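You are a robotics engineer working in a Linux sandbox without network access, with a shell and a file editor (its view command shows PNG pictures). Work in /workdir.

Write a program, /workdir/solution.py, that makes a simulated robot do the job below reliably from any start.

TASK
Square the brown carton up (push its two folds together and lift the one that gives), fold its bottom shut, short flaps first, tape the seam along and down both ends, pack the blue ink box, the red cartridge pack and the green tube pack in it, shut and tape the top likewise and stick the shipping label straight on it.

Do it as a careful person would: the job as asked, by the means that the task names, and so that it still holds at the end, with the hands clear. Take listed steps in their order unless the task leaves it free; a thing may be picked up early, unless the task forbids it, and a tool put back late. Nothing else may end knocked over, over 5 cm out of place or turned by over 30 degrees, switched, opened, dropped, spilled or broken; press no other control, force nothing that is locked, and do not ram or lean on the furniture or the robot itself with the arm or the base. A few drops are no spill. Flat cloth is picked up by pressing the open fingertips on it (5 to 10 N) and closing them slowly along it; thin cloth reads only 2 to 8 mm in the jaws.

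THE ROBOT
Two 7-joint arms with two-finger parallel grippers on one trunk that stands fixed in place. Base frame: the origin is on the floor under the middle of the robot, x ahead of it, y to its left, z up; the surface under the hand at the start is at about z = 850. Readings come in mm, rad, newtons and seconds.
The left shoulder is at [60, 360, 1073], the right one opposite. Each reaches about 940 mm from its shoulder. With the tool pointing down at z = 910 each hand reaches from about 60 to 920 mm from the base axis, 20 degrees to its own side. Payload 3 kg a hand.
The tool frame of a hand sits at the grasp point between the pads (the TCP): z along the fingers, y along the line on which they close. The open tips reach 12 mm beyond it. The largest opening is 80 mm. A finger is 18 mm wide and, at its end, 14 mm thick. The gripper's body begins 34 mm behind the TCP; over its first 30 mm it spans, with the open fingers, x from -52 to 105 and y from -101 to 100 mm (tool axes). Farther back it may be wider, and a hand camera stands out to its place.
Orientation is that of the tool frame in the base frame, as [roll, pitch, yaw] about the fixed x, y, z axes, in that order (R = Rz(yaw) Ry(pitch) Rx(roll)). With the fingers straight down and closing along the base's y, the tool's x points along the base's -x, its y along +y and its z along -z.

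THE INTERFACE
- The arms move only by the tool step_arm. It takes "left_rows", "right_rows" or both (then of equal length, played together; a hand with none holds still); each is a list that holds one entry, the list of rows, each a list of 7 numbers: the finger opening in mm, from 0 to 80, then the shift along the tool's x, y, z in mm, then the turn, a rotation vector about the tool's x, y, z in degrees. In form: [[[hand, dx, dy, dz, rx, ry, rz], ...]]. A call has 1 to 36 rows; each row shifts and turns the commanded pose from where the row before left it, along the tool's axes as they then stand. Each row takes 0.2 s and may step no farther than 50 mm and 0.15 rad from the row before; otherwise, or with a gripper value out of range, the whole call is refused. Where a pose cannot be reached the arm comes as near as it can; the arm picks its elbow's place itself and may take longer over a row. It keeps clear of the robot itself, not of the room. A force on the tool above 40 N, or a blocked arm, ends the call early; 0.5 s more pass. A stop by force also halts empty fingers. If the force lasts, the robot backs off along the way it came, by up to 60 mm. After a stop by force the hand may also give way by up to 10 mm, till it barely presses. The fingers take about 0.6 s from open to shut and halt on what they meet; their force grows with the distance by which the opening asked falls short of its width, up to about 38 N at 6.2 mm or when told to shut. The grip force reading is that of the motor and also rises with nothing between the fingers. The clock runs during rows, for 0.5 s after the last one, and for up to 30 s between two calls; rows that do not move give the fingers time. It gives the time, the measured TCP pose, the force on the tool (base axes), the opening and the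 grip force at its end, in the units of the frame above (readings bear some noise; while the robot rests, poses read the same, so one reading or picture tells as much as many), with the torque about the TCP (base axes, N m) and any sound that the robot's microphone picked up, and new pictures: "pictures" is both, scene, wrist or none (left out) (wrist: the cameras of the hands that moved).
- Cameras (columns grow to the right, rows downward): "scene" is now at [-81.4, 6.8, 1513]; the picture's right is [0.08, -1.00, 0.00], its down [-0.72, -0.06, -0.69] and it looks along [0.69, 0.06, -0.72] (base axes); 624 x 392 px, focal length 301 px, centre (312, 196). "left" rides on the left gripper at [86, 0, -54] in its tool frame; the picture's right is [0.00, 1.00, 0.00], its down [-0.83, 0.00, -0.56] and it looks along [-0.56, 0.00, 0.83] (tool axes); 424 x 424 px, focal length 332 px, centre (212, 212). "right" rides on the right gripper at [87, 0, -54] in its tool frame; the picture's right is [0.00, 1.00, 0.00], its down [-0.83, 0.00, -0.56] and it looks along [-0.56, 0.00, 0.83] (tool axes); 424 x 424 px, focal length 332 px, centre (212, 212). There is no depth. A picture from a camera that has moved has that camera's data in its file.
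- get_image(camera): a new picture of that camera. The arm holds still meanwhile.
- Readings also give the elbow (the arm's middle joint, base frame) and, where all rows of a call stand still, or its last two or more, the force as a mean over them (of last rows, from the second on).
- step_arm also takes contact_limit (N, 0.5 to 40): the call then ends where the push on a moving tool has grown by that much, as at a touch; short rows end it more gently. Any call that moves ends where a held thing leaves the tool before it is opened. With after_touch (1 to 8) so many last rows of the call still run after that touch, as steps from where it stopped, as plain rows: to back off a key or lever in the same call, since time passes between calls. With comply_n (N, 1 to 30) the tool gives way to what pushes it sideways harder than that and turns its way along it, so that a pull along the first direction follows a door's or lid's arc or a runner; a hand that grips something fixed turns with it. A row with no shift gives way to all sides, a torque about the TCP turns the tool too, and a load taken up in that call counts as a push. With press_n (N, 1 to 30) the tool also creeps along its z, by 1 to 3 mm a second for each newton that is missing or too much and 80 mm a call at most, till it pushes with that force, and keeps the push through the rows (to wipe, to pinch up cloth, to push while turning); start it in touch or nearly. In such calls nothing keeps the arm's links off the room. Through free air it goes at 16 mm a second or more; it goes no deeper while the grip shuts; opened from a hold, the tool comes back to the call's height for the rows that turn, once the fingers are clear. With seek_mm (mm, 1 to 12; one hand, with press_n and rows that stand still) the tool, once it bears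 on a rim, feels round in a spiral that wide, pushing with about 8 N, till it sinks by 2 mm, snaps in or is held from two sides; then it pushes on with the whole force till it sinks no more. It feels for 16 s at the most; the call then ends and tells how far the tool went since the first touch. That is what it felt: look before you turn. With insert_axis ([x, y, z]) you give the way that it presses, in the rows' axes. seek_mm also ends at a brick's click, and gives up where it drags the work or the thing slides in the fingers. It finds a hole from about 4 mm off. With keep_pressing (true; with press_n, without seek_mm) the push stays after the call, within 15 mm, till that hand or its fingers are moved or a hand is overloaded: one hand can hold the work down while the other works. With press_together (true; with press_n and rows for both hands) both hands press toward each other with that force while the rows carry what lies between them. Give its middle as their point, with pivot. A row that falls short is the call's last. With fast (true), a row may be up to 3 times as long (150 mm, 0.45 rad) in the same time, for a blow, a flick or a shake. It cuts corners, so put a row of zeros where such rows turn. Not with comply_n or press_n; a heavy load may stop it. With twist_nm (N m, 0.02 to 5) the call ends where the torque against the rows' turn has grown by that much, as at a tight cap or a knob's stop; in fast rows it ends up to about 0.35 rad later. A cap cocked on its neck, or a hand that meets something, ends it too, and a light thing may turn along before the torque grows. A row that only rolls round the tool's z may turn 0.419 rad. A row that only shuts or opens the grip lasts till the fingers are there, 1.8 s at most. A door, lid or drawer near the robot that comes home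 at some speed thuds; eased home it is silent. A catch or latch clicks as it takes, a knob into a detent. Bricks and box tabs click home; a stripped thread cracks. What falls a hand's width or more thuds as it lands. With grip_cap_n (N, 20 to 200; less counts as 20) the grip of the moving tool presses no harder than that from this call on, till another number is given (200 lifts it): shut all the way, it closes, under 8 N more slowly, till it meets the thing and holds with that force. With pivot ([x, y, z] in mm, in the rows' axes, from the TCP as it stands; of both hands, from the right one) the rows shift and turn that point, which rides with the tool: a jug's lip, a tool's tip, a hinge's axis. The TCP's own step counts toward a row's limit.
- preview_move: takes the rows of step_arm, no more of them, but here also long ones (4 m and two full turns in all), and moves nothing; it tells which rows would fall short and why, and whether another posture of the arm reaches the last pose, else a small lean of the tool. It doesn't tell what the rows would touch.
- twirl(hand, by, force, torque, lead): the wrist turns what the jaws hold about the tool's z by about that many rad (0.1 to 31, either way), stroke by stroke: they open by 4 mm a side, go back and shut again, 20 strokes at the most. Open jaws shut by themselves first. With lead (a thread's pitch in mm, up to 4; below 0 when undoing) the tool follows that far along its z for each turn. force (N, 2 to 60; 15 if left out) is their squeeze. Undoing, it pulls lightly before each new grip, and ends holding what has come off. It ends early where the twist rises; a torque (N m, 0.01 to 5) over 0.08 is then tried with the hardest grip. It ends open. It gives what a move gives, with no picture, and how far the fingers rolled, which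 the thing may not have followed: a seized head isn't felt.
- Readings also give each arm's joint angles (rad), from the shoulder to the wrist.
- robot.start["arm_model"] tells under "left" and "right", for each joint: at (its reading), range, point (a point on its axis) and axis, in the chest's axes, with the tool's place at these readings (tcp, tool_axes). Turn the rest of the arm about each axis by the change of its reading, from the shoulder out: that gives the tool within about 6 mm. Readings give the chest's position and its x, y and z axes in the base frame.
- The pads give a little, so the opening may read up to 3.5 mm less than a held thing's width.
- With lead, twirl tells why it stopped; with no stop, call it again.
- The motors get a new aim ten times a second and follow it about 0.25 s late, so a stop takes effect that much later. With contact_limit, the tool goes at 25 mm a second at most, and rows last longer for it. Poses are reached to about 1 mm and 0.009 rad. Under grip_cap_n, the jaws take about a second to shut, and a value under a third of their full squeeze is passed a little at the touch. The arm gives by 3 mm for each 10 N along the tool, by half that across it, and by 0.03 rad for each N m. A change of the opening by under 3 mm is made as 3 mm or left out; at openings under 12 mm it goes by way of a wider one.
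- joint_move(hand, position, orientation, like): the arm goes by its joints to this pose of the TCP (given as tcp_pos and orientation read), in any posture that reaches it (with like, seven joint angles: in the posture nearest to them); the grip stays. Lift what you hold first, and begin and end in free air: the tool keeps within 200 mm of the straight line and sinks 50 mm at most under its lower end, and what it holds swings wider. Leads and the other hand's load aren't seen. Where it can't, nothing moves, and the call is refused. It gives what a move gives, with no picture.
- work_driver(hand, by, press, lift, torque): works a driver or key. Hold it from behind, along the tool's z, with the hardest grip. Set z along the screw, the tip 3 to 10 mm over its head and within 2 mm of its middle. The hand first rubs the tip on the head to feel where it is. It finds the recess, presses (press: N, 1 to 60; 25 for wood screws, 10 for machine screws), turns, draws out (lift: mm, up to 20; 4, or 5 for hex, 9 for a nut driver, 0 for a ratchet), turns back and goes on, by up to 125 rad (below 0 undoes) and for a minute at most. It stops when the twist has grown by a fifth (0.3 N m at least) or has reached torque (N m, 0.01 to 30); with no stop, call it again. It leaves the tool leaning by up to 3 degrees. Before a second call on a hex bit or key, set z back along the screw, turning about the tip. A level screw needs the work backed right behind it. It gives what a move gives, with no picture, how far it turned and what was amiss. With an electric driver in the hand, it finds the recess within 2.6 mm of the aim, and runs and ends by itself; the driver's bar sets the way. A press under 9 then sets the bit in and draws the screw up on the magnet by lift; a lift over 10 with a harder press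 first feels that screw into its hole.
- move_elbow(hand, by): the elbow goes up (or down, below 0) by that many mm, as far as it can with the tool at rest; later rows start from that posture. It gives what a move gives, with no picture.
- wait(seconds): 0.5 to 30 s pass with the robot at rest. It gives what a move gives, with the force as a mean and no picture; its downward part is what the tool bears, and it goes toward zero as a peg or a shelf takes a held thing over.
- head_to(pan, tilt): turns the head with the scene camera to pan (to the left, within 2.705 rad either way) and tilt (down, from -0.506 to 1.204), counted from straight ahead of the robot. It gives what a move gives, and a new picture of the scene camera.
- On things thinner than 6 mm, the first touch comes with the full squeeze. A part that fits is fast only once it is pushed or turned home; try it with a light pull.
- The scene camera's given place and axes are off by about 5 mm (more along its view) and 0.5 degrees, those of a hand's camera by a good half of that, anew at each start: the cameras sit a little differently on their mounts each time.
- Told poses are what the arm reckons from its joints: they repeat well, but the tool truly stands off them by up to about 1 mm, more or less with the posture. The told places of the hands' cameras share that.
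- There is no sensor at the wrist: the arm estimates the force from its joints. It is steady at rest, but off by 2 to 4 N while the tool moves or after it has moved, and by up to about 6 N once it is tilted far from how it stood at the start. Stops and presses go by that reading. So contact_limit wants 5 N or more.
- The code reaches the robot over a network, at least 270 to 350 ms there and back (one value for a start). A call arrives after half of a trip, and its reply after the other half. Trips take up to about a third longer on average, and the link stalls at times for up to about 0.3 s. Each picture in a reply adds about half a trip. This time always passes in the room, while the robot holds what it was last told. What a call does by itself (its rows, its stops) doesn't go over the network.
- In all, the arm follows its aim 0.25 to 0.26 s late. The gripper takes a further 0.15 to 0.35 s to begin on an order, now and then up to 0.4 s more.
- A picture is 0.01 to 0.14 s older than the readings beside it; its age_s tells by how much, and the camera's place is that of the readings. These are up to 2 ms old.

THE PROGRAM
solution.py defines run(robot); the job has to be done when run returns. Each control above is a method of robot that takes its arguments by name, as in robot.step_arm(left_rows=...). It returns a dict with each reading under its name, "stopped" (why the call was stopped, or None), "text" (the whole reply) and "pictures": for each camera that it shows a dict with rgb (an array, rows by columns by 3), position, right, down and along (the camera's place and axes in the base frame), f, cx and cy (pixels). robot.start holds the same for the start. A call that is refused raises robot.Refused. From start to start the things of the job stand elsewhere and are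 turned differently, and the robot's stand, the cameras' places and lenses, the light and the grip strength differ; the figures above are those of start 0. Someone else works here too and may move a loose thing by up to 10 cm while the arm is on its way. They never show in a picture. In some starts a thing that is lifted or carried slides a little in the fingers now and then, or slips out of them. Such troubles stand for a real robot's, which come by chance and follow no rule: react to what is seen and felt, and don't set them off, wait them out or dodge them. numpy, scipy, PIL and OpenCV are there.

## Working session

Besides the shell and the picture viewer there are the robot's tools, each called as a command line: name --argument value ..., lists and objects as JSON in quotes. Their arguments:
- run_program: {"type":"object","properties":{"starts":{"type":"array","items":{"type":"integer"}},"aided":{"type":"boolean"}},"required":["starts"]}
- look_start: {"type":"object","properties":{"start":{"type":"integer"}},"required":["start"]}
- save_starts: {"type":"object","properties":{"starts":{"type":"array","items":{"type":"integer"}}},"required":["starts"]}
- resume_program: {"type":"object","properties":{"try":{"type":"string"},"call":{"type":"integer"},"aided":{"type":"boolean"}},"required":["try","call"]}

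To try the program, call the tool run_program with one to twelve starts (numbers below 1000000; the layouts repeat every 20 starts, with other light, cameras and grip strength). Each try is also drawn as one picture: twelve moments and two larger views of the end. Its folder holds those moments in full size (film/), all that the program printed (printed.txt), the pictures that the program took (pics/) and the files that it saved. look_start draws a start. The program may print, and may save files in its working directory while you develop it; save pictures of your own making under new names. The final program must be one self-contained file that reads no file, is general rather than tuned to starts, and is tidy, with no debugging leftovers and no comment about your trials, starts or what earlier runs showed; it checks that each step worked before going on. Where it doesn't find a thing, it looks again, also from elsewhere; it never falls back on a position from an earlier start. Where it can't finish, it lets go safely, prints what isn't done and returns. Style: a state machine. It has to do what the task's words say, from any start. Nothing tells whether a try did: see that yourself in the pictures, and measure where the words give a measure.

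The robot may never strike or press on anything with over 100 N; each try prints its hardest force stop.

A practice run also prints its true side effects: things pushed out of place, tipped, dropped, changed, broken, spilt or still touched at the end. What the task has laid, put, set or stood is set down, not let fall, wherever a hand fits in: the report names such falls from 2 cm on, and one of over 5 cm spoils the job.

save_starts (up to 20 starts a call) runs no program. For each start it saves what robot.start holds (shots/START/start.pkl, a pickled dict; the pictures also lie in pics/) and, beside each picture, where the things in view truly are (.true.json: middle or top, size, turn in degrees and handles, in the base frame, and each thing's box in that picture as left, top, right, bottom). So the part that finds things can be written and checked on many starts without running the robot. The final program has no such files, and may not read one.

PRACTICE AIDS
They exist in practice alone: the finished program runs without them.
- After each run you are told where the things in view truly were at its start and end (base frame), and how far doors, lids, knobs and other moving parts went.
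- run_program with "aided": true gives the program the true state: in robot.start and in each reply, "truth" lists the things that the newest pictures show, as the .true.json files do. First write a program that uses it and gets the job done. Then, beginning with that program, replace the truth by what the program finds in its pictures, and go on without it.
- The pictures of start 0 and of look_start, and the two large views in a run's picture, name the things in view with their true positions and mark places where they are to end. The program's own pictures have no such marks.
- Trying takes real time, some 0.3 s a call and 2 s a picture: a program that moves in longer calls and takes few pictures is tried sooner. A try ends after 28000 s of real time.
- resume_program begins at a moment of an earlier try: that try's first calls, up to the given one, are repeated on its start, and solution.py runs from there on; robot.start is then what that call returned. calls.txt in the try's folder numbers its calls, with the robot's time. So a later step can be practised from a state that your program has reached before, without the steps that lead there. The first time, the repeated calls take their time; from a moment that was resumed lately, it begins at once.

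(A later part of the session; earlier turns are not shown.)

```bash
cd /workdir && cat dev/p_arm.py dev/p_moves.py dev/p_plan.py
```

```text
# --------------------------------------------------------------------------- arms

DOWN = lean(0, 0)
FRONT_EDGE, BACK_EDGE = at(-9, 0, -12), at(9, 0, -12)    # from an edge of the fingertips to the TCP
PARKED = {hand: at(420, 430 * SIDE[hand], 1200) @ DOWN for hand in HANDS}
REST_JOINTS = [0.0, 0.0, 0.0, 2.0, 0.0, 1.3, 0.0]
HAND_BODY = np.vstack([cloud((-20, 20), (-102, 102), (-110, -34)), cloud((-52, -28), (-17, 17), (-80, -45)),
                       cloud((72, 105), (-15, 15), (-82, -50)), cloud((-44, 44), (-44, 44), (-250, -110))])


def hand_points(pose, opening=80.0):
    """Points all over a hand, for judging the room it needs."""
    fingers = [cloud((-9, 9), (side * opening / 2, side * (opening / 2 + thickness)), depth)
               for side in (1, -1) for thickness, depth in ((14, (-8, 12)), (24, (-34, -24)))]
    return placed(pose, np.vstack([HAND_BODY] + fingers))


def strain(hand, pose):
    """By how much a pose puts the wrist uncomfortably near to or far from the shoulder."""
    reach = np.linalg.norm(placed(pose, (0, 0, -207)) - (60, 360 * SIDE[hand], 1073))
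    return max(0.0, 310 - reach, reach - 760)


class Arms:
    """Moves the hands through lists of poses, and keeps the latest readings."""

    def __init__(self, robot):
        self.robot = robot
        self.reading = robot.start
        self.aim = {hand: self.pose(hand) for hand in HANDS}
        self.opening = {hand: 80.0 for hand in HANDS}
        self.heard = ""

    def pose(self, hand):
        pose = at(*self.reading[hand + "_tcp_pos"])
        pose[:3, :3] = Rotation.from_euler("xyz", self.reading[hand + "_orientation"]).as_matrix()
        return pose

    def gap(self, hand):
        return self.reading[hand + "_finger_gap"]

    def force(self, hand):
        return np.array(self.reading[hand + "_force"])

    def give(self, hand):
        """How far the hand is pushed off its aim."""
        return self.pose(hand)[:3, 3] - self.aim[hand][:3, 3]

    def call(self, control, **arguments):
        try:
            reply = getattr(self.robot, control)(**arguments)
        except self.robot.Refused as refusal:
            raise Trouble(f"{control} was refused: {refusal}") from refusal
        if "left_tcp_pos" in reply:
            self.reading = reply
        self.heard += " ".join(line for line in reply["text"].splitlines() if line.startswith("heard"))
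        return reply

    def rows(self, paths, step, turn):
        poses = {hand: [self.aim[hand]] for hand in paths}
        for index in range(max(map(len, paths.values()))):
            legs = {hand: (poses[hand][-1], path[min(index, len(path) - 1)]) for hand, path in paths.items()}
            count = max(1, int(np.ceil(np.max([np.divide(apart(*leg), (step, turn)) for leg in legs.values()]))))
            for hand, leg in legs.items():
                poses[hand] += [blend(*leg, share) for share in steps(0, 1, count)]
        return {hand: [[self.opening[hand], *map(float, (inv(a) @ b)[:3, 3]), *map(float, turn_between(a, b))]
                       for a, b in zip(way, way[1:])] for hand, way in poses.items()}

    def move(self, paths, step=40.0, opening=None, settle=0, **options):
        """Play a path for each given hand, in step with one another, at so many mm a row."""
        if opening is not None:
            self.opening.update({hand: float(np.clip(opening, 0, 80)) for hand in paths})
        rows = self.rows({hand: path + path[-1:] * settle for hand, path in paths.items()}, step, 8.0)
        for first in range(0, max(map(len, rows.values())), 36):
            reply = self.call("step_arm", **{hand + "_rows": [rows[hand][first:first + 36]] for hand in rows}, **options)
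            if reply["stopped"] or "short by" in reply["text"]:
                self.aim.update({hand: self.pose(hand) for hand in paths})
                raise Trouble(reply["stopped"] or "a pose is out of reach")
        self.aim.update({hand: path[-1] for hand, path in paths.items()})

    def grip(self, hand, opening):
        self.move({hand: [self.aim[hand]]}, opening=opening, settle=1)

    def rise(self, hands, height, step=40.0):
        """Go straight up to at least that height."""
        paths = {hand: [raised(self.aim[hand], height)] for hand in hands if self.aim[hand][2, 3] < height - 1}
        if paths:
            self.move(paths, step)

    def swing(self, hand, pose, joints=REST_JOINTS):
        """Go by the joints to a pose in free air, in the posture nearest to the given one."""
        reply = self.call("joint_move", hand=hand, position=pose[:3, 3].tolist(), like=list(map(float, joints)),
                          orientation=Rotation.from_matrix(pose[:3, :3]).as_euler("xyz").tolist())
        self.aim[hand] = self.pose(hand)
        if reply["stopped"]:
            raise Trouble(reply["stopped"])

    def posture(self, hand, pose, joints):
        """Joint angles near the given ones that reach the pose, and their least distance from a stop."""
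        model = self.robot.start["arm_model"][hand]
        low, high = np.transpose(model["range"])
        chest = at(*self.reading["chest position"])
        tool = at(*model["tcp"])
        tool[:3, :3] = np.transpose(model["tool_axes"])
        for _ in range(40):
            link, points, axes = chest, [], []
            for point, axis, angle in zip(model["point"], model["axis"], np.subtract(joints, model["at"])):
                points.append(placed(link, point))
                axes.append(link[:3, :3] @ axis)
                hinge = at(*point)
                hinge[:3, :3] = cv2.Rodrigues(np.multiply(axis, angle))[0]
                link = link @ hinge @ at(*np.negative(point))
            now = link @ tool
            miss = np.append((pose - now)[:3, 3] / 300, now[:3, :3] @ np.radians(turn_between(now, pose)))
            room = np.minimum(joints - low, high - joints)
            if np.linalg.norm(miss) < 0.003:
                return joints, room.min()
            jacobian = np.vstack([np.cross(axes, now[:3, 3] - points).T / 300, np.transpose(axes)])
            ease = np.clip(room / 0.4, 0.05, 1.0)
            change = ease * (jacobian.T @ np.linalg.solve((jacobian * ease) @ jacobian.T + 0.001 * np.eye(6), miss))
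            joints = np.clip(joints + change * min(1.0, 0.3 / np.abs(change).max()), low, high)
        return joints, -1.0

    def park(self, hands=HANDS):
        self.rise(hands, 1150)
        for hand in hands:
            if not close(self.aim[hand], PARKED[hand], 5, 2):
                self.swing(hand, PARKED[hand])


class Cameras:
    """Takes pictures, and learns each camera's colour cast and offset from them."""

    def __init__(self, arms):
        self.arms = arms
        self.casts = {camera: [] for camera in (*HANDS, "scene")}
        self.offsets = {camera: [] for camera in self.casts}

    def look(self, camera):
        picture = self.arms.call("get_image", camera=camera)["pictures"][camera]
        casts, offsets = self.casts[camera], self.offsets[camera]
        plain = View(picture)
        cast = plain.cast()
        offset = plain.offset() if camera in HANDS and self.arms.gap(camera) > 79.5 else None
        casts += [] if cast is None else [cast]
        offsets += [] if offset is None else [offset]
        return View(picture, np.median(casts or [(0, 0)], axis=0), np.median(offsets or [(0, 0, 0)], axis=0))


# --------------------------------------------------------------------------- stances of the hands

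# A stance is a pose for each hand, in the frame of the thing that is worked on.

def paths(frame, stances):
    return {hand: [frame @ stance[hand] for stance in stances] for hand in stances[0]}


def from_side(hand, tilt):
    return lean(-90 * SIDE[hand], tilt)


def hands_looking(out, height, tilt, along=0.0):
    return {hand: at(along, SIDE[hand] * out, height) @ from_side(hand, tilt) for hand in HANDS}


def hands_at_folds(lift=0.0, angle=2.0, roll=0.0, pitch=0.0, left_tilt=4.0, right_tilt=6.0, squeeze=7.0):
    """Fingertips on the two folds of the carton, whose walls stand at that angle to each other."""
    tube = at(z=3.0 + lift + 110 * sin(roll) + 75 * sin(angle - roll)) @ ry(pitch) @ rx(roll)
    fold = np.array([110 + 75 * cos(angle), -75 * sin(angle)])
    fold -= squeeze * fold / np.linalg.norm(fold)
    return {hand: tube @ at(-27, *SIDE[hand] * fold) @ from_side(hand, tilt) @ BACK_EDGE
            for hand, tilt in zip(HANDS, (left_tilt, right_tilt))}


# The share of the way to the standing place, then the arguments of hands_at_folds.
OPENING_KEYS = np.array([(0, 0, 2, 0, 0, 4, 6, 7), (0, 0, 10, 0, 0, 4, 6, 7), (0, 0, 20, 0, 0, 4, 6, 5),
                         (0, 0, 30, 0, 0, 4, 6, 4)])
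STANDING_KEYS = np.array([OPENING_KEYS[-1], (0, 25, 38, 14, 0, 34, 7, 3), (0.3, 105, 55, 27.5, 0, 97, 42, 2),
                          (0.7, 105, 70, 35, 45, 105, 35, 2), (1, 50, 90, 45, 90, 115, 25, 2),
                          (1, 5, 92, 46, 90, 115, 25, 2), (1, -29, 115, 57.5, 90, 117, 22, 2),
                          (1, -41.5, 130, 65, 90, 115, 25, 2), (1, -15.5, 100, 50, 90, 110, 30, 2),
                          (1, 9, 80, 45, 90, 100, 40, 2)])


def hands_at_flanks(rim, out, lift=0.0):
    """Open fingertips against the two long walls."""
    height, tilt = (155, 60) if rim == RIM_BOTTOM else (100, 45)
    return {hand: at(0, SIDE[hand] * out, height + lift) @ from_side(hand, tilt) @ BACK_EDGE for hand in HANDS}


def hands_turning(out, lift, pitch, tilt):
    """Open fingertips against the two long walls of a carton that is being turned over."""
    edge = at(z=9) @ from_side(LEFT, tilt) @ BACK_EDGE if tilt < 90 else at(z=-9) @ from_side(LEFT, tilt) @ FRONT_EDGE
    return {hand: at(z=93 + lift) @ ry(pitch) @ rz(90 - 90 * SIDE[hand]) @ at(y=out) @ edge for hand in HANDS}


# The stances from here on are given from the middle of the carton's upper creases.

def on_flap(crease, radius, angle, outside=HALF_BOARD):
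    """How far out and how high a point on a flap lies when the flap leans inward by the angle."""
    return crease - radius * sin(angle) + outside * cos(angle), radius * cos(angle) + outside * sin(angle)


def at_far_flap(out, height, roll=0.0):
    return {LEFT: at(out, 40, height - 4) @ ry(-roll) @ from_side(LEFT, 0) @ at(0, -40, -12)}


def at_near_flap(out, height, across=-40.0):
    return {RIGHT: at(-out, across, height - 4) @ ry(-30) @ from_side(RIGHT, 0) @ at(0, 54, -12)}


def at_long_flap(hand, out, height, along=45.0, tilt=50.0):
    return {hand: at(along, SIDE[hand] * out, height) @ from_side(hand, tilt) @ FRONT_EDGE}


def within_long_flaps(out, height):
    return {**at_long_flap(LEFT, out, height, 0, 15), **at_long_flap(RIGHT, out, height, 0, 15)}


def outside_long_flaps(out, height):
    return {**at_long_flap(LEFT, out, height, 0), **at_long_flap(RIGHT, out, height, 0)}


def astride_seam(out, height, along=-85.0):
    """The left fingers, 50 mm apart, across the near end of the seam."""
    return {LEFT: at(along, out, height) @ lean(0, 20) @ at(-9, -25, -12)}


def gun_at(along, height, tilt, across=0.0):
    """The pose of the tape gun, nose down, for a place of its roller."""
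    return at(along, across, height + HALF_BOARD) @ ry(90 + tilt) @ rx(90) @ at(*-ROLLER)


def in_carton(along, height, roll=0.0):
    return {LEFT: at(along, 13, height - RIM_TOP) @ ry(-roll) @ from_side(LEFT, -23)}


def pinching(slope, yaw, camera_side):
    """The hand on the label's free end, from the line where that end bends up."""
    return ry(slope) @ at(-30) @ rz(yaw) @ ry(90) @ rz(90 * camera_side)


def on_pack(name, place):
    """The left hand's grip on a pack that lies there, the camera toward the left or the robot."""
    x, y, yaw = spot(place)
    easy = bearing((x - 60, y - 360)) - 45
    return on_table(x, y, easy + wrap(yaw - easy, 180)) @ at(-11, 0, PACKS[name][2] - 5) @ lean(0, -23)


# --------------------------------------------------------------------------- room on the table

def nearness(thing, pose, points, wanted):
    """0 if the points keep the wanted distance from the thing; the nearer they come, the more."""
    local = placed(inv(pose), points)
    total = 0.0
    for x, y, half_x, half_y, radius, top in thing.solids:
        over = np.abs(local[:, :2] - (x, y)) - (half_x, half_y)
        beside = np.hypot(*over.clip(0).T) + np.maximum(*over.T).clip(max=0) - radius
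        total += max(0.0, wanted - np.maximum(beside, 3 * (local[:, 2] - top)).min()) ** 2
    return total


class Bench:
    """What is known of the table and of the things on it."""

    def __init__(self):
        self.things = dict(THINGS)
        self.where = {}
        self.table = None

    def crowding(self, points, wanted, but=CARTON):
        return sum(nearness(self.things[name], pose, points, wanted) for name, pose in self.where.items() if name != but)

    def overhang(self, points, wanted):
        return sum(max(0.0, wanted - inside(self.table, point)) ** 2 for point in points)

    def hardship(self, place, stances, load, opening=80.0):
        """How badly a place suits the hands' stances and a load, all given in the place's own frame."""
        poses = [(hand, place @ pose) for stance in stances for hand, pose in stance.items()]
        points = np.vstack([hand_points(pose, opening) for _, pose in poses] + [placed(place, load)])
        return self.crowding(points, 20) + 0.3 * sum(strain(*pose) ** 2 for pose in poses)


def cheapest(options, bound, extra):
    """The option with the least sum of two costs; the second is reckoned only where it can matter."""
    best, least = None, np.inf
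    for option in sorted(options, key=bound):
        if bound(option) >= least:
            break
        total = bound(option) + extra(option)
        if total < least:
            best, least = option, total
    return best


def spots(xs, ys, yaws):
    return [np.array(option, float) for option in itertools.product(xs, ys, yaws)]


def place_for_squaring(bench):
    """Where to slide the flat carton so that both folds can be got at."""
    start = bench.where[CARTON]
    sheet = cloud((-129, 129), (-186, 186), (5, 5))[::2]
    stances = [hands_at_folds(squeeze=-8)]

    def effort(shift):
        x, _, yaw = spot(start) + shift
        return (150 * shift.any() + np.linalg.norm(shift * (1, 1, 3))
                + 0.1 * max(0, abs(x - 550) - 80) ** 2 + max(0, abs(yaw) - 20) ** 2)

    def trouble(shift):
        place = on_table(*spot(start) + shift)
        swept = np.vstack([placed(blend(start, place, share), sheet) for share in steps(0, 1, 3)])
        return (bench.hardship(place, stances, sheet[:0], 16) + 3 * bench.crowding(swept, 6)
                + bench.overhang(placed(place, [(-50, -186, 0), (-50, 186, 0)]), 15))

    shifts = spots(range(-120, 121, 10), range(-100, 101, 10), range(-48, 49, 4))
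    return on_table(*spot(start) + cheapest(shifts, effort, trouble))


def place_for_standing(bench):
    """Where to stand the opened carton on its end, its two folds to the left and right."""
    stances = [hands_at_folds(*key[1:]) for key in STANDING_KEYS[-3:]]
    tube = np.vstack([cloud((-170, 170), (-60, 60), (0, 258)), cloud((-110, 110), (-135, 135), (0, 50))])
    return on_table(*cheapest(
        spots(range(420, 681, 10), range(-160, 81, 10), (-15, 0, 15)),
        lambda s: np.linalg.norm((s - (520, -20, 0)) * (1, 1, 3)),
        lambda s: bench.hardship(on_table(*s), stances, tube, 16) + bench.overhang([s], 130)))


def place_for_taping(bench, rim):
    """Where both arms get round the carton, and the gun gets behind it."""
    now = bench.where[CARTON]
    stances = [hands_at_flanks(rim, 92)]
    load = np.vstack([cloud((-END, END), (-FLANK, FLANK), (0, 50)), cloud((200, 215), (-30, 30), (rim - 60, rim + 120))])

    def discomfort(option):
        near = max(0.0, 530 - option[0])
        return 0.02 * np.sum(((option - (550, -30 + 0.6 * near, -10 - 0.2 * near)) * (1, 1, 6)) ** 2)

    def trouble(option):
        place = on_table(*option)
        return (bench.hardship(place, stances, load) + 100 * (not close(place, now, 1, 1))
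                + bench.overhang(placed(place, block((-END, END), (-FLANK, FLANK), (0,))), 5))

    options = spots(range(420, 681, 10), range(-140, 81, 10), range(-30, 11, 5)) + [spot(now)]
    return on_table(*cheapest(options, discomfort, trouble))


def place_for_packing(bench):
    """Where to set the carton down top up, so that the left hand still gets at each pack."""
    now = spot(bench.where[CARTON])
    grips = np.vstack([hand_points(on_pack(name, bench.where[name])) for name in PACKS])
    stances = [hands_turning(90, 0, 180, 112)]
    load = cloud((-END, END + 30), (-FLANK, FLANK), (0, 25))

    def trouble(option):
        place = on_table(*option)
        return (nearness(SPREAD_CARTON, place, grips, 20) + bench.hardship(place, stances, load)
                + bench.overhang(placed(place, block((-END, END), (-FLANK, FLANK), (0,))), 5))

    options = spots(range(460, 681, 10), range(-180, 81, 10), range(-30, 31, 5)) + [now]
    return on_table(*cheapest(options, lambda s: 60 * any(s != now) + np.linalg.norm((s - now) * (1, 1, 3)), trouble))


def grip_on_gun(bench):
    """The deepest grip on the handle, next to the heavy roll, for which the hand has room."""
    return cheapest([at(*GUN_GRIP) @ at(z=up) @ DOWN for up in (3, 9, 15)], lambda grip: 5 * grip[2, 3],
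                    lambda grip: 10 * bench.crowding(hand_points(bench.where[GUN] @ grip, 50), 6, GUN))


def grip_on_label(arms, label):
    """The yaw, the camera's side and the arm's posture with which the label's end can best be pinched."""
    best, most = None, -np.inf
    for yaw, side, wrist in itertools.product((0, 15, -15, 30, -30, 45, -45), (1, -1), (2.3, 0.0, -2.3)):
        joints, slack = [0.4, 0.1, -0.6, 2.4, wrist, 0.5, -0.7], 0.3
        for x, z in ((-19, 60), (8, 140), (-52, 160)):
            joints, room = arms.posture(RIGHT, label @ at(x, 0, z) @ pinching(40, yaw, side), joints)
            slack = min(slack, room)
        worth = slack - abs(yaw) / 250 + 0.05 * side
        if slack > 0 and worth > most:
            best, most = (yaw, side, joints), worth
    if best is None:
        raise Trouble("the label is out of reach")
    return best
```

```bash
cd /workdir && cat dev/dbg.py dev/build.py dev/sum.sh dev/lg.sh dev/x.sh dev/tv.py; grep -n "setbacks <=" solution.py
```

```text
# ======================= DEV ONLY
import pickle, base64, zlib, traceback, time
from PIL import Image
np.set_printoptions(precision=1, suppress=True, linewidth=200)
_log = open('log.txt', 'a', buffering=1)
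def log(*a): print(*a, file=_log)
class Spy:
    def __init__(s, r): s.r = r; s.start = r.start; s.Refused = r.Refused; s.n = 0; s.truth = {}; s.last = r.start; s.clock = r.start.get('clock', 0)
    def __getattr__(s, name):
        def f(**k):
            if name == 'step_arm' and PROBE and not k.pop('_p', 0):
                n = max(len(v[0]) for a, v in k.items() if a.endswith('_rows'))
                for i in range(0, n, PROBE):
                    o = f(**{a: [v[0][i:i+PROBE]] if a.endswith('_rows') else v for a, v in k.items()}, _p=1)
                    p = s.get_image(camera='scene'); log(f'  #{s.n} P{i}/{n}', true_spot(s, CARTON, 0), tstate(p), *(np.round(o[h+'_force']).astype(int) for h in HANDS))
                    if o['stopped'] or 'short by' in o['text']: break
                return o
            o = getattr(s.r, name)(**k); s.n += 1; s.last = o; s.clock = o.get('clock', s.clock)
            for t in o.get('truth') or []: s.truth[t['name']] = t
            for l in o['text'].split('\n'):
                if not l.startswith(('clock','left_','right_','chest','head pan','left joints allow','right joints allow','taken','stopped: None')) and l.strip(): log(f'  #{s.n} T', l[:170])
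            if name in('step_arm','joint_move'):
                hs = [h for h in HANDS if h+'_rows' in k or k.get('hand') == h]
                log(f'  #{s.n} m', ' | '.join(f"{h[0]}{np.array(o[h+'_tcp_pos'])} F{np.array(o[h+'_force'])} g{o[h+'_finger_gap']}" for h in hs))
                log(f'  #{s.n} q', ' | '.join(f"{h[0]}{np.round(o[h+'_joint angles'],2).tolist()}" for h in hs))
            for c, p in (o.get('pictures') or {}).items():
                if name == 'get_image':
                    Image.fromarray(p['rgb']).save(f'c{s.n:03d}{c[0]}.png'); pickle.dump(dict(p, truth=o.get('truth'), tcp={h: JOB.arms.pose(h) for h in HANDS}, where=dict(JOB.bench.where), grip=JOB.grip, rim=JOB.rim), open(f'c{s.n:03d}{c[0]}.pkl', 'wb'))
            return o
        return f
def tstate(o):
    s = ''
    for t in o.get('truth') or []:
        n = t['name']
        if 'now' in t: s += ''.join(w[0] for w in n.split()[2:]) + f"={t['now']:.0f} " if abs(t['now']) > .5 else ''
    return s
def true_spot(spy, name, flat):
    T = spy.truth
    try:
        if name == CARTON:
            b = T['brown carton back wall']; l = T['brown carton left wall']
            if flat:
                d = np.array(l['centre'][:2]) - b['pivot'][:2]; ey = d/np.linalg.norm(d)
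                return np.r_[(np.array(l['centre'][:2])-110*ey+b['pivot'][:2]+185*ey+b['centre'][:2]+75*ey)/3, np.degrees(np.arctan2(-d[0], d[1]))]
            r = T['brown carton right wall']; return np.r_[np.add(l['centre'][:2], r['centre'][:2])/2, wrap(bearing(np.subtract(l['centre'], r['centre'])), 180)]
        if name == GUN: g = T['red tape gun']; return np.r_[g['handles'][0][:2], g['yaw']]
        return np.r_[T[name]['centre'][:2], T[name]['yaw'] + (90 if name == LABEL else 0)]
    except KeyError: return None
def instrument(job, spy):
    def wrapm(name):
        f = getattr(Job, name)
        def g(self, *a, **k):
            top = name in STATE_NAMES
            if top:
                log(f'{name.upper()} #{spy.n} t{spy.clock:.0f}')
                st = {k_: v for k_, v in self.__dict__.items() if k_ not in ('arms', 'cameras', 'bench') and not callable(v)}; st['_retry'] = getattr(self.retry, '__name__', 'look_around')
                pickle.dump((name, spy.n, st, self.arms.aim, self.arms.opening, self.cameras.casts, self.cameras.offsets, {n: tuple(t) for n, t in self.bench.things.items()}, self.bench.where, self.bench.table), open(f'st{spy.n:03d}.st', 'wb'))
                if name == STOP_AT[0]:
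                    STOP_AT[1] -= 1
                    if STOP_AT[1] <= 0: raise SystemExit
            try: r = f(self, *a, **k)
            except Trouble as e:
                if top: log('TROUBLE', name, str(e)[:150]); spy.get_image(camera='scene'); log('  S', tstate(spy.last))
                raise
            if name == 'sight':
                t = true_spot(spy, a[0], self.bench.things[CARTON].solids[0][2] > 120); e = ''
                if t is not None: e = spot(r) - t; e[2] = wrap(e[2], 180)
                log(f'  #{spy.n} sight', a[0], spot(r), 'err', e, 'fit', np.round(np.multiply(self.matches, 100)).astype(int), self.bench.things[a[0]].angle, tstate(spy.last) if a[0] == CARTON else '')
            return r
        g.__name__ = name; g.__doc__ = f.__doc__; setattr(Job, name, g)
    for n in STATE_NAMES + ['sight']: wrapm(n)
    for n in [n for n in globals() if n.startswith('place_for')]:
        def mk(f, n=n):
            def g(*a):
                t = time.time(); r = f(*a); log('  ', n, spot(r), f'{time.time()-t:.1f}s'); return r
            return g
        globals()[n] = mk(globals()[n])
def run(robot):
    global SPY, JOB
    SPY = spy = Spy(robot); JOB = job = Job(spy); instrument(job, spy); first = 'look_around'
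    if RESUME:
        first, spy.n, st, job.arms.aim, job.arms.opening, job.cameras.casts, job.cameras.offsets, th, job.bench.where, job.bench.table = pickle.loads(zlib.decompress(base64.b64decode(RESUME)))
        job.__dict__.update(st); job.retry = getattr(job, st.get('_retry', first)); job.bench.things = {n: THINGS[n] if n != CARTON or t[1][0][2] > 120 else rebuilt(t) for n, t in th.items()}
    try: job.run(getattr(job, first))
    except (SystemExit, Trouble): pass
    except Exception: log(traceback.format_exc()[-700:])
    log(f'END #{spy.n} t{spy.clock:.0f}')
    

def probe(n):
    global PROBE
    PROBE = n
PROBE = 0

def rebuilt(t):
    rim = t[1][0][-1] - FLAP; rim = RIM_BOTTOM if rim > 150 else RIM_TOP
    return SPREAD_CARTON if t[1][0][3] > 100 else carton_thing(rim) if max(p[:, 2].max() for p in t[0][0][1]) > rim + 30 else carton_thing(rim, 90, 90)

def snap(tag, *cams):
    for c in cams: JOB.cameras.look(c); log(f'  #{SPY.n} q snap {tag} {SPY.n}{c[0]}')

def gun_truth():
    p = SPY.get_image(camera='right'); g = {t['name']: t for t in p.get('truth') or []}.get('red tape gun')
    if not g: return None
    h, c = placed(inv(JOB.arms.pose(RIGHT)), [g['handles'][0], g['centre']]); d = c - h
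    return np.r_[h[[0, 2]], np.degrees(np.arctan2(d[2], -d[0]))]
#!/usr/bin/env python3
"""build.py [final] [stop=state:n] [resume=RUN:CALL]"""
import sys,re,glob,zlib,base64,py_compile
a=dict((x.split('=')+[''])[:2] for x in sys.argv[1:])
src=''.join(open(f'/workdir/dev/p_{m}.py').read() for m in('geo','vis','things','arm','moves','plan','job'))
if 'final' in a: src=re.sub(r'.*# DBG\n','',src)
else:
    job=src[src.index('class Job'):]
    defs=set(re.findall(r'    def (\w+)\(self\):',job)); names=sorted(n for n in defs if re.search(r'(self|job)\.'+n+r'\b(?!\()',job))
    st=(a.get('stop','-')+':1').split(':'); res=''
    if 'resume' in a:
        r,c=a['resume'].split(':'); res=base64.b64encode(zlib.compress(open(glob.glob(f'/workdir/runs/{r}/st{int(c):03d}.st')[0],'rb').read())).decode()
    src+=open('/workdir/dev/dbg.py').read()+f'STATE_NAMES={names}\nSTOP_AT=[{st[0]!r},{st[1]}]\nRESUME={res!r}\nQUIET=True\n'
open('/workdir/solution.py','w').write(src); py_compile.compile('/workdir/solution.py',doraise=True); print(len(src.split('\n')),'lines')
#!/bin/bash
# short summary of a sweep
/workdir/dev/lg.sh "${1:--}" 'TROUBLE|AGAIN the seam|^END|MISSED|NOTE|Error|File| T ' | grep -v -E 'heard: (rip|snap|, )+$|stops so far' | cut -c1-${2:-170}
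#!/bin/bash
# lg.sh [run-glob|-] [grep -E pattern]  (default: latest run number, all starts, no move lines)
cd /workdir/runs; g=$1; if [ -z "$g" -o "$g" = "-" ]; then g="$(ls | sort | tail -1 | cut -c1-3)_*"; fi
for d in $(ls -dv $g); do echo "== $d"; if [ -n "$2" ]; then grep -E "$2" $d/log.txt; else grep -v -E '#[0-9]+ [mq] ' $d/log.txt; fi | sed 's/  */ /g; s/\[ /[/g; s/ \]/]/g; s/\. /  /g; s/  */ /g'; done
#!/bin/bash
# x.sh RUN:CALL < code defining exp(self)   -> solution.py that runs exp(job) from that state
cd /workdir; dev/build.py resume=$1 >/dev/null; cat >> solution.py; echo "
Job.run = lambda self, state: exp(self)
def tl(tag='', c='scene'): log('  ', tag, tstate(SPY.get_image(camera=c)), f'#{SPY.n}')" >> solution.py; python3 -m py_compile solution.py
import time,pickle,glob,os
from lay import L,things
for f in('p_geo','p_vis','p_things'):
    if os.path.exists(f'/workdir/dev/{f}.py'): exec(open(f'/workdir/dev/{f}.py').read())
from vt import load,show
np.set_printoptions(precision=1,suppress=True,linewidth=170)
def draw(p,shape,pose,sc=1,col=(255,255,0)):
    v=View(p); im=cv2.resize((255*(p['rgb']/255.)**.7).astype(np.uint8),None,fx=sc,fy=sc,interpolation=cv2.INTER_CUBIC)
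    for _,parts in shape:
        for part in parts: cv2.polylines(im,[cv2.convexHull(np.round(((v.pixels(placed(pose,part))+.5)*sc-.5)*16).astype(np.int32))],True,col,1,cv2.LINE_AA,4)
    return im
def classes(v):
    o=np.zeros(v.light.shape+(3,),np.uint8)
    for k,c in dict(table=(0,90,60),card=(180,130,80),tape=(255,160,0),gun=(255,60,0),red=(200,0,120),green=(0,255,0),blue=(0,80,255),white=(255,255,255)).items(): o[v.masks[k]]=c
    return o
def err(pose,true,period=360):
    e=spot(inv(on_table(*true))@pose); e[2]=wrap(e[2],period); return e
def stat(n,E):
    E=np.array(E); print(f'{n:14s} n={len(E)} mean',E.mean(0),'sd',E.std(0),'max',np.abs(E[:,:3]).max(0),'min',np.round(E[:,3:].min(0),2))
CAMP=np.array([86.5,0,-54.]); CAMR=np.column_stack([[0,1,0],[-.826,0,-.5635],[-.5635,0,.826]])
def tool(p):
    A=np.column_stack([p['right'],p['down'],p['along']]); R=Rotation.from_matrix(A@CAMR.T).as_matrix(); T=np.eye(4); T[:3,:3]=R; T[:3,3]=p['position']-R@CAMP; return T
_C={}
def V(k,n,cal=True):
    cam='s' if n=='scene' else 'l' if n in('flatl','blue','red','green','parkl') else 'r'
    if (k,cam) not in _C:
        ns=dict(s=['scene'],l=['parkl','flatl','blue'],r=['parkr','flatr','gun'])[cam]; vs=[View(load(L[k]['dir']+f'/{m}.pkl')) for m in ns]
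        _C[k,cam]=(vs[0].cast(),np.zeros(3) if cam=='s' else np.median([o for o in(v.offset() for v in vs) if o is not None],axis=0))
    return View(load(L[k]['dir']+f'/{n}.pkl'),_C[k,cam][0],_C[k,cam][1]*cal)
KS=[k for k in L if os.path.exists(L[k]['dir']+'/flatl.pkl')]
def RV(run,name):
    """calibrated view of a run's picture"""
    d=glob.glob(f'/workdir/runs/{run}')[0]; st=pickle.load(open(sorted(glob.glob(d+'/st*.st'))[-1],'rb')); c=dict(l='left',r='right',s='scene')[name[-1]]
    p=load(f'{d}/c{int(name[:-1]):03d}{name[-1]}.pkl'); v=View(p,np.median(st[5][c] or [(0,0)],axis=0),np.median(st[6][c] or [(0,0,0)],axis=0)); v.p=p; return v
def dv(v,shape=(),pose=None,sc=1,col=(255,255,0)):
    im=cv2.resize((255*(v.p['rgb']/255.)**.8).astype(np.uint8),None,fx=sc,fy=sc,interpolation=cv2.INTER_CUBIC)
    for _,parts in shape:
        for part in parts: cv2.polylines(im,[cv2.convexHull(np.round(((v.pixels(placed(pose,part))+.5)*sc-.5)*16).astype(np.int32))],True,col,1,cv2.LINE_AA,4)
    return im
def snaps(runs,tag,cam=None):
    """[(run, name)] of the pictures with that tag"""
    o=[]
    for d in sorted(sum((glob.glob(f'/workdir/runs/{g}') for g in runs.split()),[])):
        for l in open(d+'/log.txt'):
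            w=l.split()
            if w[2:4]==['snap',tag] and (cam is None or w[4][-1]==cam): o.append((d.split('/')[-1],w[4]))
    return o
def TR(v): return {t['name']:t for t in v.p['truth'] or []}
def gun_truth(p):
    """handle's place in the tool frame and the droop angle"""
    g={t['name']:t for t in p['truth']}.get('red tape gun')
    if not g: return np.full(3,np.nan)
    h,c=placed(inv(p['tcp']['right']),[g['handles'][0],g['centre']]); d=c-h
    return np.r_[h[[0,2]],np.degrees(np.arctan2(d[2],-d[0]))]
1196:        return state if self.setbacks <= 1 else self.give_up
```

run_program --starts '[40,41,45,56]' --aided true

```text
start 40: the program ran to its end; ended at 155 s after 53 calls; force stops 0; side effects: none; picture: runs/050_start40/film.png
truly, at the start (base frame, mm): brown carton middle [608.0, 75.0, 852.0], turned -49.0 degrees; blue ink box middle [320.0, 234.0, 872.0], turned 150.0 degrees; brown carton inside top [573.0, 44.0, 928.0], turned -49.0 degrees; red cartridge pack middle [424.0, 131.0, 867.0], turned 59.0 degrees; green tube pack middle [477.0, 273.0, 863.0], turned -42.0 degrees; shipping label middle [925.0, -390.0, 925.0], turned -16.0 degrees; brown carton back bottom flap middle [639.0, -98.0, 861.0], turned to 0.0 degrees (shut 90.0, open 0.0); brown carton back wall middle [708.0, -37.0, 861.0], turned to 178.0 degrees (shut 90.0, open 0.0); brown carton front bottom flap middle [540.0, 15.0, 852.0], turned to 0.0 degrees (shut 90.0, open 0.0); brown carton left bottom flap middle [520.0, 44.0, 858.0], turned to 0.0 degrees (shut 90.0, open 0.0); brown carton left top flap middle [651.0, 159.0, 858.0], turned to 0.0 degrees (shut 90.0, open 0.0); red tape gun middle [837.0, -170.0, 879.0], turned 54.0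 degrees; brown carton left wall middle [585.0, 102.0, 858.0], turned to 2.0 degrees (shut 90.0, open 0.0); brown carton back top flap middle [776.0, 23.0, 861.0], turned to 0.0 degrees (shut 90.0, open 0.0); brown carton front top flap middle [677.0, 136.0, 852.0], turned to 0.0 degrees (shut 90.0, open 0.0)
truly, at the end (base frame, mm): brown carton middle [494.0, 5.0, 979.0], turned -123.0 degrees; blue ink box middle [320.0, 234.0, 872.0], turned 150.0 degrees; red cartridge pack middle [411.0, 143.0, 867.0], turned 70.0 degrees; green tube pack middle [475.0, 288.0, 863.0], turned -37.0 degrees; shipping label middle [925.0, -390.0, 925.0], turned -16.0 degrees; brown carton right bottom flap middle [494.0, -133.0, 1066.0], turned to -0.0 degrees (shut 90.0, open 0.0); brown carton right wall middle [495.0, -133.0, 979.0], turned to 87.7 degrees (shut 90.0, open 0.0); brown carton back bottom flap middle [619.0, -84.0, 1070.0], turned to 0.0 degrees (shut 90.0, open 0.0); brown carton right top flap middle [494.0, -133.0, 892.0], turned to -0.0 degrees (shut 90.0, open 0.0); brown carton left bottom flap middle [618.0, 54.0, 1066.0], turned to 0.0 degrees (shut 90.0, open 0.0)
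truly, parts that move: brown carton back bottom flap turns from 90 (shut) to 0 (open) degrees: 0 at the start, 0 to 0 on the way, 0 at the end; brown carton back wall turns from 90 (shut) to 0 (open) degrees: 178 at the start, 53.8 to 178 on the way, 92.3 at the end; brown carton front bottom flap turns from 90 (shut) to 0 (open) degrees: 0 at the start, 0 to 0.1 on the way, 0.1 at the end; brown carton left bottom flap turns from 90 (shut) to 0 (open) degrees: 0 at the start, 0 to 0 on the way, 0 at the end; brown carton left top flap turns from 90 (shut) to 0 (open) degrees: 0 at the start, 0 to 0 on the way, -0 at the end; brown carton left wall turns from 90 (shut) to 0 (open) degrees: 2 at the start, 2 to 126.2 on the way, 87.7 at the end; brown carton back top flap turns from 90 (shut) to 0 (open) degrees: 0 at the start, -0.5 to 0 on the way, -0.4 at the end; brown carton front top flap turns from 90 (shut) to 0 (open) degrees: 0 at the start, 0 to 0.4 on the way, 0.1 at the end
Could not yet shut and tape its bottom: a pose is out of reach.
Could not yet shut and tape its bottom: a pose is out of reach.
Not done: shut and tape its bottom, pack the blue ink box, pack the red cartridge pack, pack the green tube pack, shut and tape its top, stick the label on.

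start 41: the program ran to its end; ended at 229 s after 85 calls; force stops 0; side effects: none; picture: runs/050_start41/film.png
truly, at the start (base frame, mm): brown carton middle [550.0, 25.0, 852.0], turned -90.0 degrees; blue ink box middle [444.0, 206.0, 872.0], turned -87.0 degrees; brown carton inside top [503.0, 25.0, 928.0], turned -90.0 degrees; red cartridge pack middle [683.0, 176.0, 867.0], turned 10.0 degrees; green tube pack middle [662.0, 341.0, 863.0], turned 179.0 degrees; shipping label middle [575.0, -490.0, 925.0], turned -90.0 degrees; brown carton back top flap middle [641.0, -125.0, 861.0], turned to 0.0 degrees (shut 90.0, open 0.0); brown carton back wall middle [550.0, -125.0, 861.0], turned to 178.0 degrees (shut 90.0, open 0.0); brown carton left top flap middle [637.0, 60.0, 858.0], turned to 0.0 degrees (shut 90.0, open 0.0); brown carton left wall middle [550.0, 60.0, 858.0], turned to 2.0 degrees (shut 90.0, open 0.0); brown carton left bottom flap middle [463.0, 60.0, 858.0], turned to 0.0 degrees (shut 90.0, open 0.0); brown carton back bottom flap middle [459.0, -125.0, 861.0], turned to 0.0 degrees (shut 90.0, open 0.0); brown carton front top flap middle [641.0, 25.0, 852.0], turned to 0.0 degrees (shut 90.0, open 0.0); red tape gun middle [569.0, -351.0, 879.0], turned 10.0 degrees; brown carton front bottom flap middle [459.0, 25.0, 852.0], turned to 0.0 degrees (shut 90.0, open 0.0); carton leaflet middle [919.0, -20.0, 983.0], turned -90.0 degrees
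truly, at the end (base frame, mm): brown carton middle [558.0, 47.0, 979.0], turned 171.0 degrees; blue ink box middle [507.0, 238.0, 872.0], turned -87.0 degrees; brown carton inside top [546.0, -29.0, 1026.0], turned 171.0 degrees; red cartridge pack middle [683.0, 176.0, 867.0], turned 10.0 degrees; green tube pack middle [662.0, 341.0, 863.0], turned 179.0 degrees; shipping label middle [575.0, -490.0, 925.0], turned -90.0 degrees; red tape gun middle [728.0, -201.0, 910.0], turned 169.0 degrees; brown carton left wall middle [656.0, -46.0, 979.0], turned to 89.7 degrees (shut 90.0, open 0.0); brown carton left bottom flap middle [619.0, -40.0, 1030.0], turned to 87.2 degrees (shut 90.0, open 0.0); carton leaflet middle [935.0, -18.0, 983.0], turned -85.0 degrees; brown carton back bottom flap middle [538.0, -75.0, 1056.0], turned to 51.8 degrees (shut 90.0, open 0.0); brown carton back wall middle [534.0, -105.0, 979.0], turned to 90.3 degrees (shut 90.0, open 0.0); brown carton left top flap middle [656.0, -46.0, 892.0], turned to 0.0 degrees (shut 90.0, open 0.0); label feeder middle [601.0, -490.0, 887.0], turned -90.0 degrees; brown carton front bottom flap middle [553.0, 17.0, 1056.0], turned to 51.3 degrees (shut 90.0, open 0.0); brown carton right bottom flap middle [473.0, -18.0, 1030.0], turned to 87.3 degrees (shut 90.0, open 0.0)
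truly, parts that move: brown carton back top flap turns from 90 (shut) to 0 (open) degrees: 0 at the start, -0.3 to 1.5 on the way, 1.5 at the end; brown carton back wall turns from 90 (shut) to 0 (open) degrees: 178 at the start, 52.7 to 178 on the way, 90.3 at the end; brown carton left top flap turns from 90 (shut) to 0 (open) degrees: 0 at the start, 0 to 0 on the way, 0 at the end; brown carton left wall turns from 90 (shut) to 0 (open) degrees: 2 at the start, 2 to 127.3 on the way, 89.7 at the end; brown carton left bottom flap turns from 90 (shut) to 0 (open) degrees: 0 at the start, 0 to 90 on the way, 87.2 at the end; brown carton back bottom flap turns from 90 (shut) to 0 (open) degrees: 0 at the start, 0 to 90.3 on the way, 51.8 at the end; brown carton front top flap turns from 90 (shut) to 0 (open) degrees: 0 at the start, -0.4 to 0.1 on the way, 0.1 at the end; brown carton front bottom flap turns from 90 (shut) to 0 (open) degrees: 0 at the start, 0 to 90.3 on the way, 51.3 at the end
Could not yet shut and tape its bottom: stopped in row 3 (right hand): the held thing left the tool; the commanded pose is now the measured one.
Could not yet shut and tape its bottom: a pose is out of reach.
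Could not take the hands clear: a pose is out of reach.
Not done: shut and tape its bottom, pack the blue ink box, pack the red cartridge pack, pack the green tube pack, shut and tape its top, stick the label on.

start 45: the program ran to its end; ended at 782 s after 345 calls; force stops 0; side effects: none; picture: runs/050_start45/film.png
truly, at the start (base frame, mm): brown carton middle [561.0, 35.0, 852.0], turned -77.0 degrees; blue ink box middle [512.0, 299.0, 872.0], turned 72.0 degrees; brown carton inside top [515.0, 24.0, 928.0], turned -77.0 degrees; red cartridge pack middle [706.0, 225.0, 867.0], turned 116.0 degrees; green tube pack middle [599.0, 319.0, 863.0], turned -93.0 degrees; shipping label middle [588.0, -520.0, 925.0], turned -116.0 degrees; brown carton back wall middle [595.0, -112.0, 861.0], turned to 178.0 degrees (shut 90.0, open 0.0); brown carton back bottom flap middle [506.0, -132.0, 861.0], turned to 0.0 degrees (shut 90.0, open 0.0); brown carton back top flap middle [684.0, -91.0, 861.0], turned to 0.0 degrees (shut 90.0, open 0.0); red tape gun middle [547.0, -330.0, 879.0], turned 17.0 degrees; brown carton front bottom flap middle [472.0, 14.0, 852.0], turned to 0.0 degrees (shut 90.0, open 0.0); brown carton left wall middle [553.0, 69.0, 858.0], turned to 2.0 degrees (shut 90.0, open 0.0); brown carton left bottom flap middle [468.0, 49.0, 858.0], turned to 0.0 degrees (shut 90.0, open 0.0); brown carton front top flap middle [650.0, 55.0, 852.0], turned to 0.0 degrees (shut 90.0, open 0.0); brown carton left top flap middle [639.0, 88.0, 858.0], turned to 0.0 degrees (shut 90.0, open 0.0); carton leaflet middle [919.0, -92.0, 983.0], turned -89.0 degrees
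truly, at the end (base frame, mm): shipping label middle [545.0, -54.0, 960.0], turned -99.0 degrees; red tape gun middle [552.0, -330.0, 879.0], turned 18.0 degrees; label feeder middle [611.0, -531.0, 887.0], turned -116.0 degrees
truly, parts that move: brown carton back wall turns from 90 (shut) to 0 (open) degrees: 178 at the start, 53 to 178 on the way, 89.9 at the end; brown carton back bottom flap turns from 90 (shut) to 0 (open) degrees: 0 at the start, 0 to 90.3 on the way, 90 at the end; brown carton back top flap turns from 90 (shut) to 0 (open) degrees: 0 at the start, -70.8 to 90.3 on the way, 89.9 at the end; brown carton front bottom flap turns from 90 (shut) to 0 (open) degrees: 0 at the start, 0 to 90.3 on the way, 89.9 at the end; brown carton left wall turns from 90 (shut) to 0 (open) degrees: 2 at the start, 2 to 127 on the way, 90.1 at the end; brown carton left bottom flap turns from 90 (shut) to 0 (open) degrees: 0 at the start, 0 to 90 on the way, 89.7 at the end; brown carton front top flap turns from 90 (shut) to 0 (open) degrees: 0 at the start, -70.5 to 90.3 on the way, 90.1 at the end; brown carton left top flap turns from 90 (shut) to 0 (open) degrees: 0 at the start, -3 to 100.7 on the way, 89.8 at the end
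The job is done.

start 56: the program ran to its end; ended at 276 s after 111 calls; force stops 0; side effects: ord carton front bottom is still touched; ord gun is still touched; picture: runs/050_start56/film.png
truly, at the start (base frame, mm): blue ink box middle [495.0, 309.0, 872.0], turned -2.0 degrees; brown carton inside top [306.0, 47.0, 928.0], turned -75.0 degrees; red cartridge pack middle [590.0, 172.0, 867.0], turned 165.0 degrees; green tube pack middle [642.0, 327.0, 863.0], turned 53.0 degrees; shipping label middle [420.0, -525.0, 925.0], turned -112.0 degrees; carton leaflet middle [779.0, -44.0, 983.0], turned -95.0 degrees; red tape gun middle [465.0, -322.0, 879.0], turned 4.0 degrees; brown carton back top flap middle [479.0, -60.0, 861.0], turned to 0.0 degrees (shut 90.0, open 0.0); brown carton left top flap middle [426.0, 117.0, 858.0], turned to 0.0 degrees (shut 90.0, open 0.0); brown carton front top flap middle [440.0, 84.0, 852.0], turned to 0.0 degrees (shut 90.0, open 0.0); brown carton back wall middle [391.0, -84.0, 861.0], turned to 178.0 degrees (shut 90.0, open 0.0); brown carton left wall middle [342.0, 94.0, 858.0], turned to 2.0 degrees (shut 90.0, open 0.0)
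truly, at the end (base frame, mm): brown carton middle [513.0, 74.0, 979.0], turned 161.0 degrees; blue ink box middle [495.0, 309.0, 872.0], turned -2.0 degrees; brown carton inside top [488.0, 1.0, 1026.0], turned 161.0 degrees; red cartridge pack middle [591.0, 173.0, 867.0], turned 165.0 degrees; green tube pack middle [642.0, 327.0, 863.0], turned 53.0 degrees; shipping label middle [420.0, -525.0, 925.0], turned -112.0 degrees; brown carton front bottom flap middle [501.0, 37.0, 1032.0], turned to 90.2 degrees (shut 90.0, open 0.0); red tape gun middle [258.0, -240.0, 1311.0], turned -21.0 degrees; brown carton right bottom flap middle [417.0, 24.0, 1028.0], turned to 89.9 degrees (shut 90.0, open 0.0); brown carton back bottom flap middle [473.0, -35.0, 1032.0], turned to 90.1 degrees (shut 90.0, open 0.0); brown carton left bottom flap middle [557.0, -21.0, 1028.0], turned to 89.9 degrees (shut 90.0, open 0.0); brown carton right wall middle [381.0, 37.0, 979.0], turned to 88.6 degrees (shut 90.0, open 0.0); brown carton left wall middle [593.0, -34.0, 979.0], turned to 88.6 degrees (shut 90.0, open 0.0); brown carton back wall middle [461.0, -71.0, 979.0], turned to 91.4 degrees (shut 90.0, open 0.0); brown carton front top flap middle [513.0, 73.0, 888.0], turned to 0.3 degrees (shut 90.0, open 0.0); brown carton right top flap middle [381.0, 37.0, 892.0], turned to 0.0 degrees (shut 90.0, open 0.0)
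truly, parts that move: brown carton back top flap turns from 90 (shut) to 0 (open) degrees: 0 at the start, 0 to 0.7 on the way, 0.6 at the end; brown carton left top flap turns from 90 (shut) to 0 (open) degrees: 0 at the start, 0 to 0 on the way, 0 at the end; brown carton front top flap turns from 90 (shut) to 0 (open) degrees: 0 at the start, -0.2 to 0.4 on the way, 0.3 at the end; brown carton back wall turns from 90 (shut) to 0 (open) degrees: 178 at the start, 52.7 to 178 on the way, 91.4 at the end; brown carton left wall turns from 90 (shut) to 0 (open) degrees: 2 at the start, 2 to 127.3 on the way, 88.6 at the end; brown carton left bottom flap turns from 90 (shut) to 0 (open) degrees: 0 at the start, 0 to 90 on the way, 89.9 at the end; brown carton front bottom flap turns from 90 (shut) to 0 (open) degrees: 0 at the start, 0 to 90.3 on the way, 90.2 at the end; brown carton back bottom flap turns from 90 (shut) to 0 (open) degrees: 0 at the start, 0 to 90.3 on the way, 90.1 at the end
Could not yet shut and tape its bottom: a pose is out of reach.
Could not yet shut and tape its bottom: a pose is out of reach.
Could not take the hands clear: a pose is out of reach.
Not done: shut and tape its bottom, pack the blue ink box, pack the red cartridge pack, pack the green tube pack, shut and tape its top, stick the label on.
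```

```bash
cd /workdir; dev/sum.sh - 230
```

```text
== 050_start40
 NOTE opened [-16, -7, 1, 10, 12, 12]
 #41 T right hand out of reach, approached as far as the arm can: row 11 (row 11: the arm is stretched; short by 11.0 mm and 0.14 rad)
TROUBLE set_for_taping a pose is out of reach
 #50 T right hand out of reach, approached as far as the arm can: row 2 (row 2: the arm is stretched; short by 4.0 mm and 0.07 rad)
TROUBLE set_for_taping a pose is out of reach
END #53 t155
== 050_start41
 NOTE opened [-18, -10, 0, 6, 5, 6]
 NOTE gun 23.9 [58.1 15.3 0.6] [0.1 0 9.7]
 #70 T heard: thud
 #70 T stopped in row 3 (right hand): the held thing left the tool; the commanded pose is now the measured one
TROUBLE tape stopped in row 3 (right hand): the held thing left the tool; the commanded pose is now the measured one
 #83 T right hand out of reach, approached as far as the arm can: row 13 (row 13: the arm is stretched; short by 16.0 mm and 0.0 rad)
TROUBLE recover a pose is out of reach
 #85 T right hand out of reach, approached as far as the arm can: row 1 (row 1: the arm is stretched; short by 33.0 mm and 0.0 rad)
END #85 t229
== 050_start45
 NOTE opened [-11, 0, 10, 18, 21, 22]
 NOTE gun 25.0 [58.5 3.9 -0.2] [0 0 2.6]
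 NOTE bear [113 -50 20] [-4.8 1 -0.5] 22.7 1
 NOTE bear [100 10 8] [0.5 -0.7 -8.2] 21.8 2
 NOTE bear [-122 -12 -52] [5.8 0.4 1.4] 22.1 11
 NOTE heard rip snap, rip rip, rip, rip rip, rip, rip rip, rip, rip
 NOTE cut -42 heard: snap [57.4 3.6 -0.3]
 NOTE gun 23.6 [57.5 5.1 -0.1] [0 0 -0.6]
 NOTE gun 24.1 [57.7 3.9 -0.] [0 0 5.5]
 NOTE bear [113 -50 20] [-4.6 -1.1 -0.7] 22.7 2
 NOTE bear [100 12 8] [0.4 -0.3 -9.8] 21.8 4
 NOTE bear [-120 -12 -52] [4.3 0.3 2.2] 22.7 13
 NOTE heard rip, snap, rip snap, rip rip rip, rip, rip rip, rip, rip rip, rip, rip
 NOTE cut -44 heard: snap [56.7 2.9 0.1]
 NOTE gun 23.9 [54.6 4.7 -0.3] [0 0 3.]
END #345 t782
== 050_start56
 NOTE opened [-21, -11, 3, 15, 18, 18]
 NOTE gun 29.8 [57.7 2.9 -0.3] [0 0 -1.8]
 NOTE bear [119 -50 20] [-5.4 1.5 1.2] 22.0 1
 NOTE bear [100 10 8] [1.5 0.3 -6.3] 22.0 3
 NOTE bear [-118 -12 -52] [6.4 -0.7 1.5] 22.0 13
 #104 T right hand out of reach, approached as far as the arm can: row 6 (row 6: joint 5 at its end (1 is at the shoulder); short by 5.0 mm and 0.0 rad)
TROUBLE tape a pose is out of reach
 #106 T right hand out of reach, approached as far as the arm can: row 28 (row 28: joint 2, 5 at its end (1 is at the shoulder); short by 15.0 mm and 0.0 rad)
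TROUBLE recover a pose is out of reach
 NOTE gun 30.1 [58.3 3 0.1] [0 0 5.6]
 #111 T right hand out of reach, approached as far as the arm can: row 1 (row 1: joint 5, 6 at its end (1 is at the shoulder); short by 26.0 mm and 0.122 rad)
END #111 t276
```

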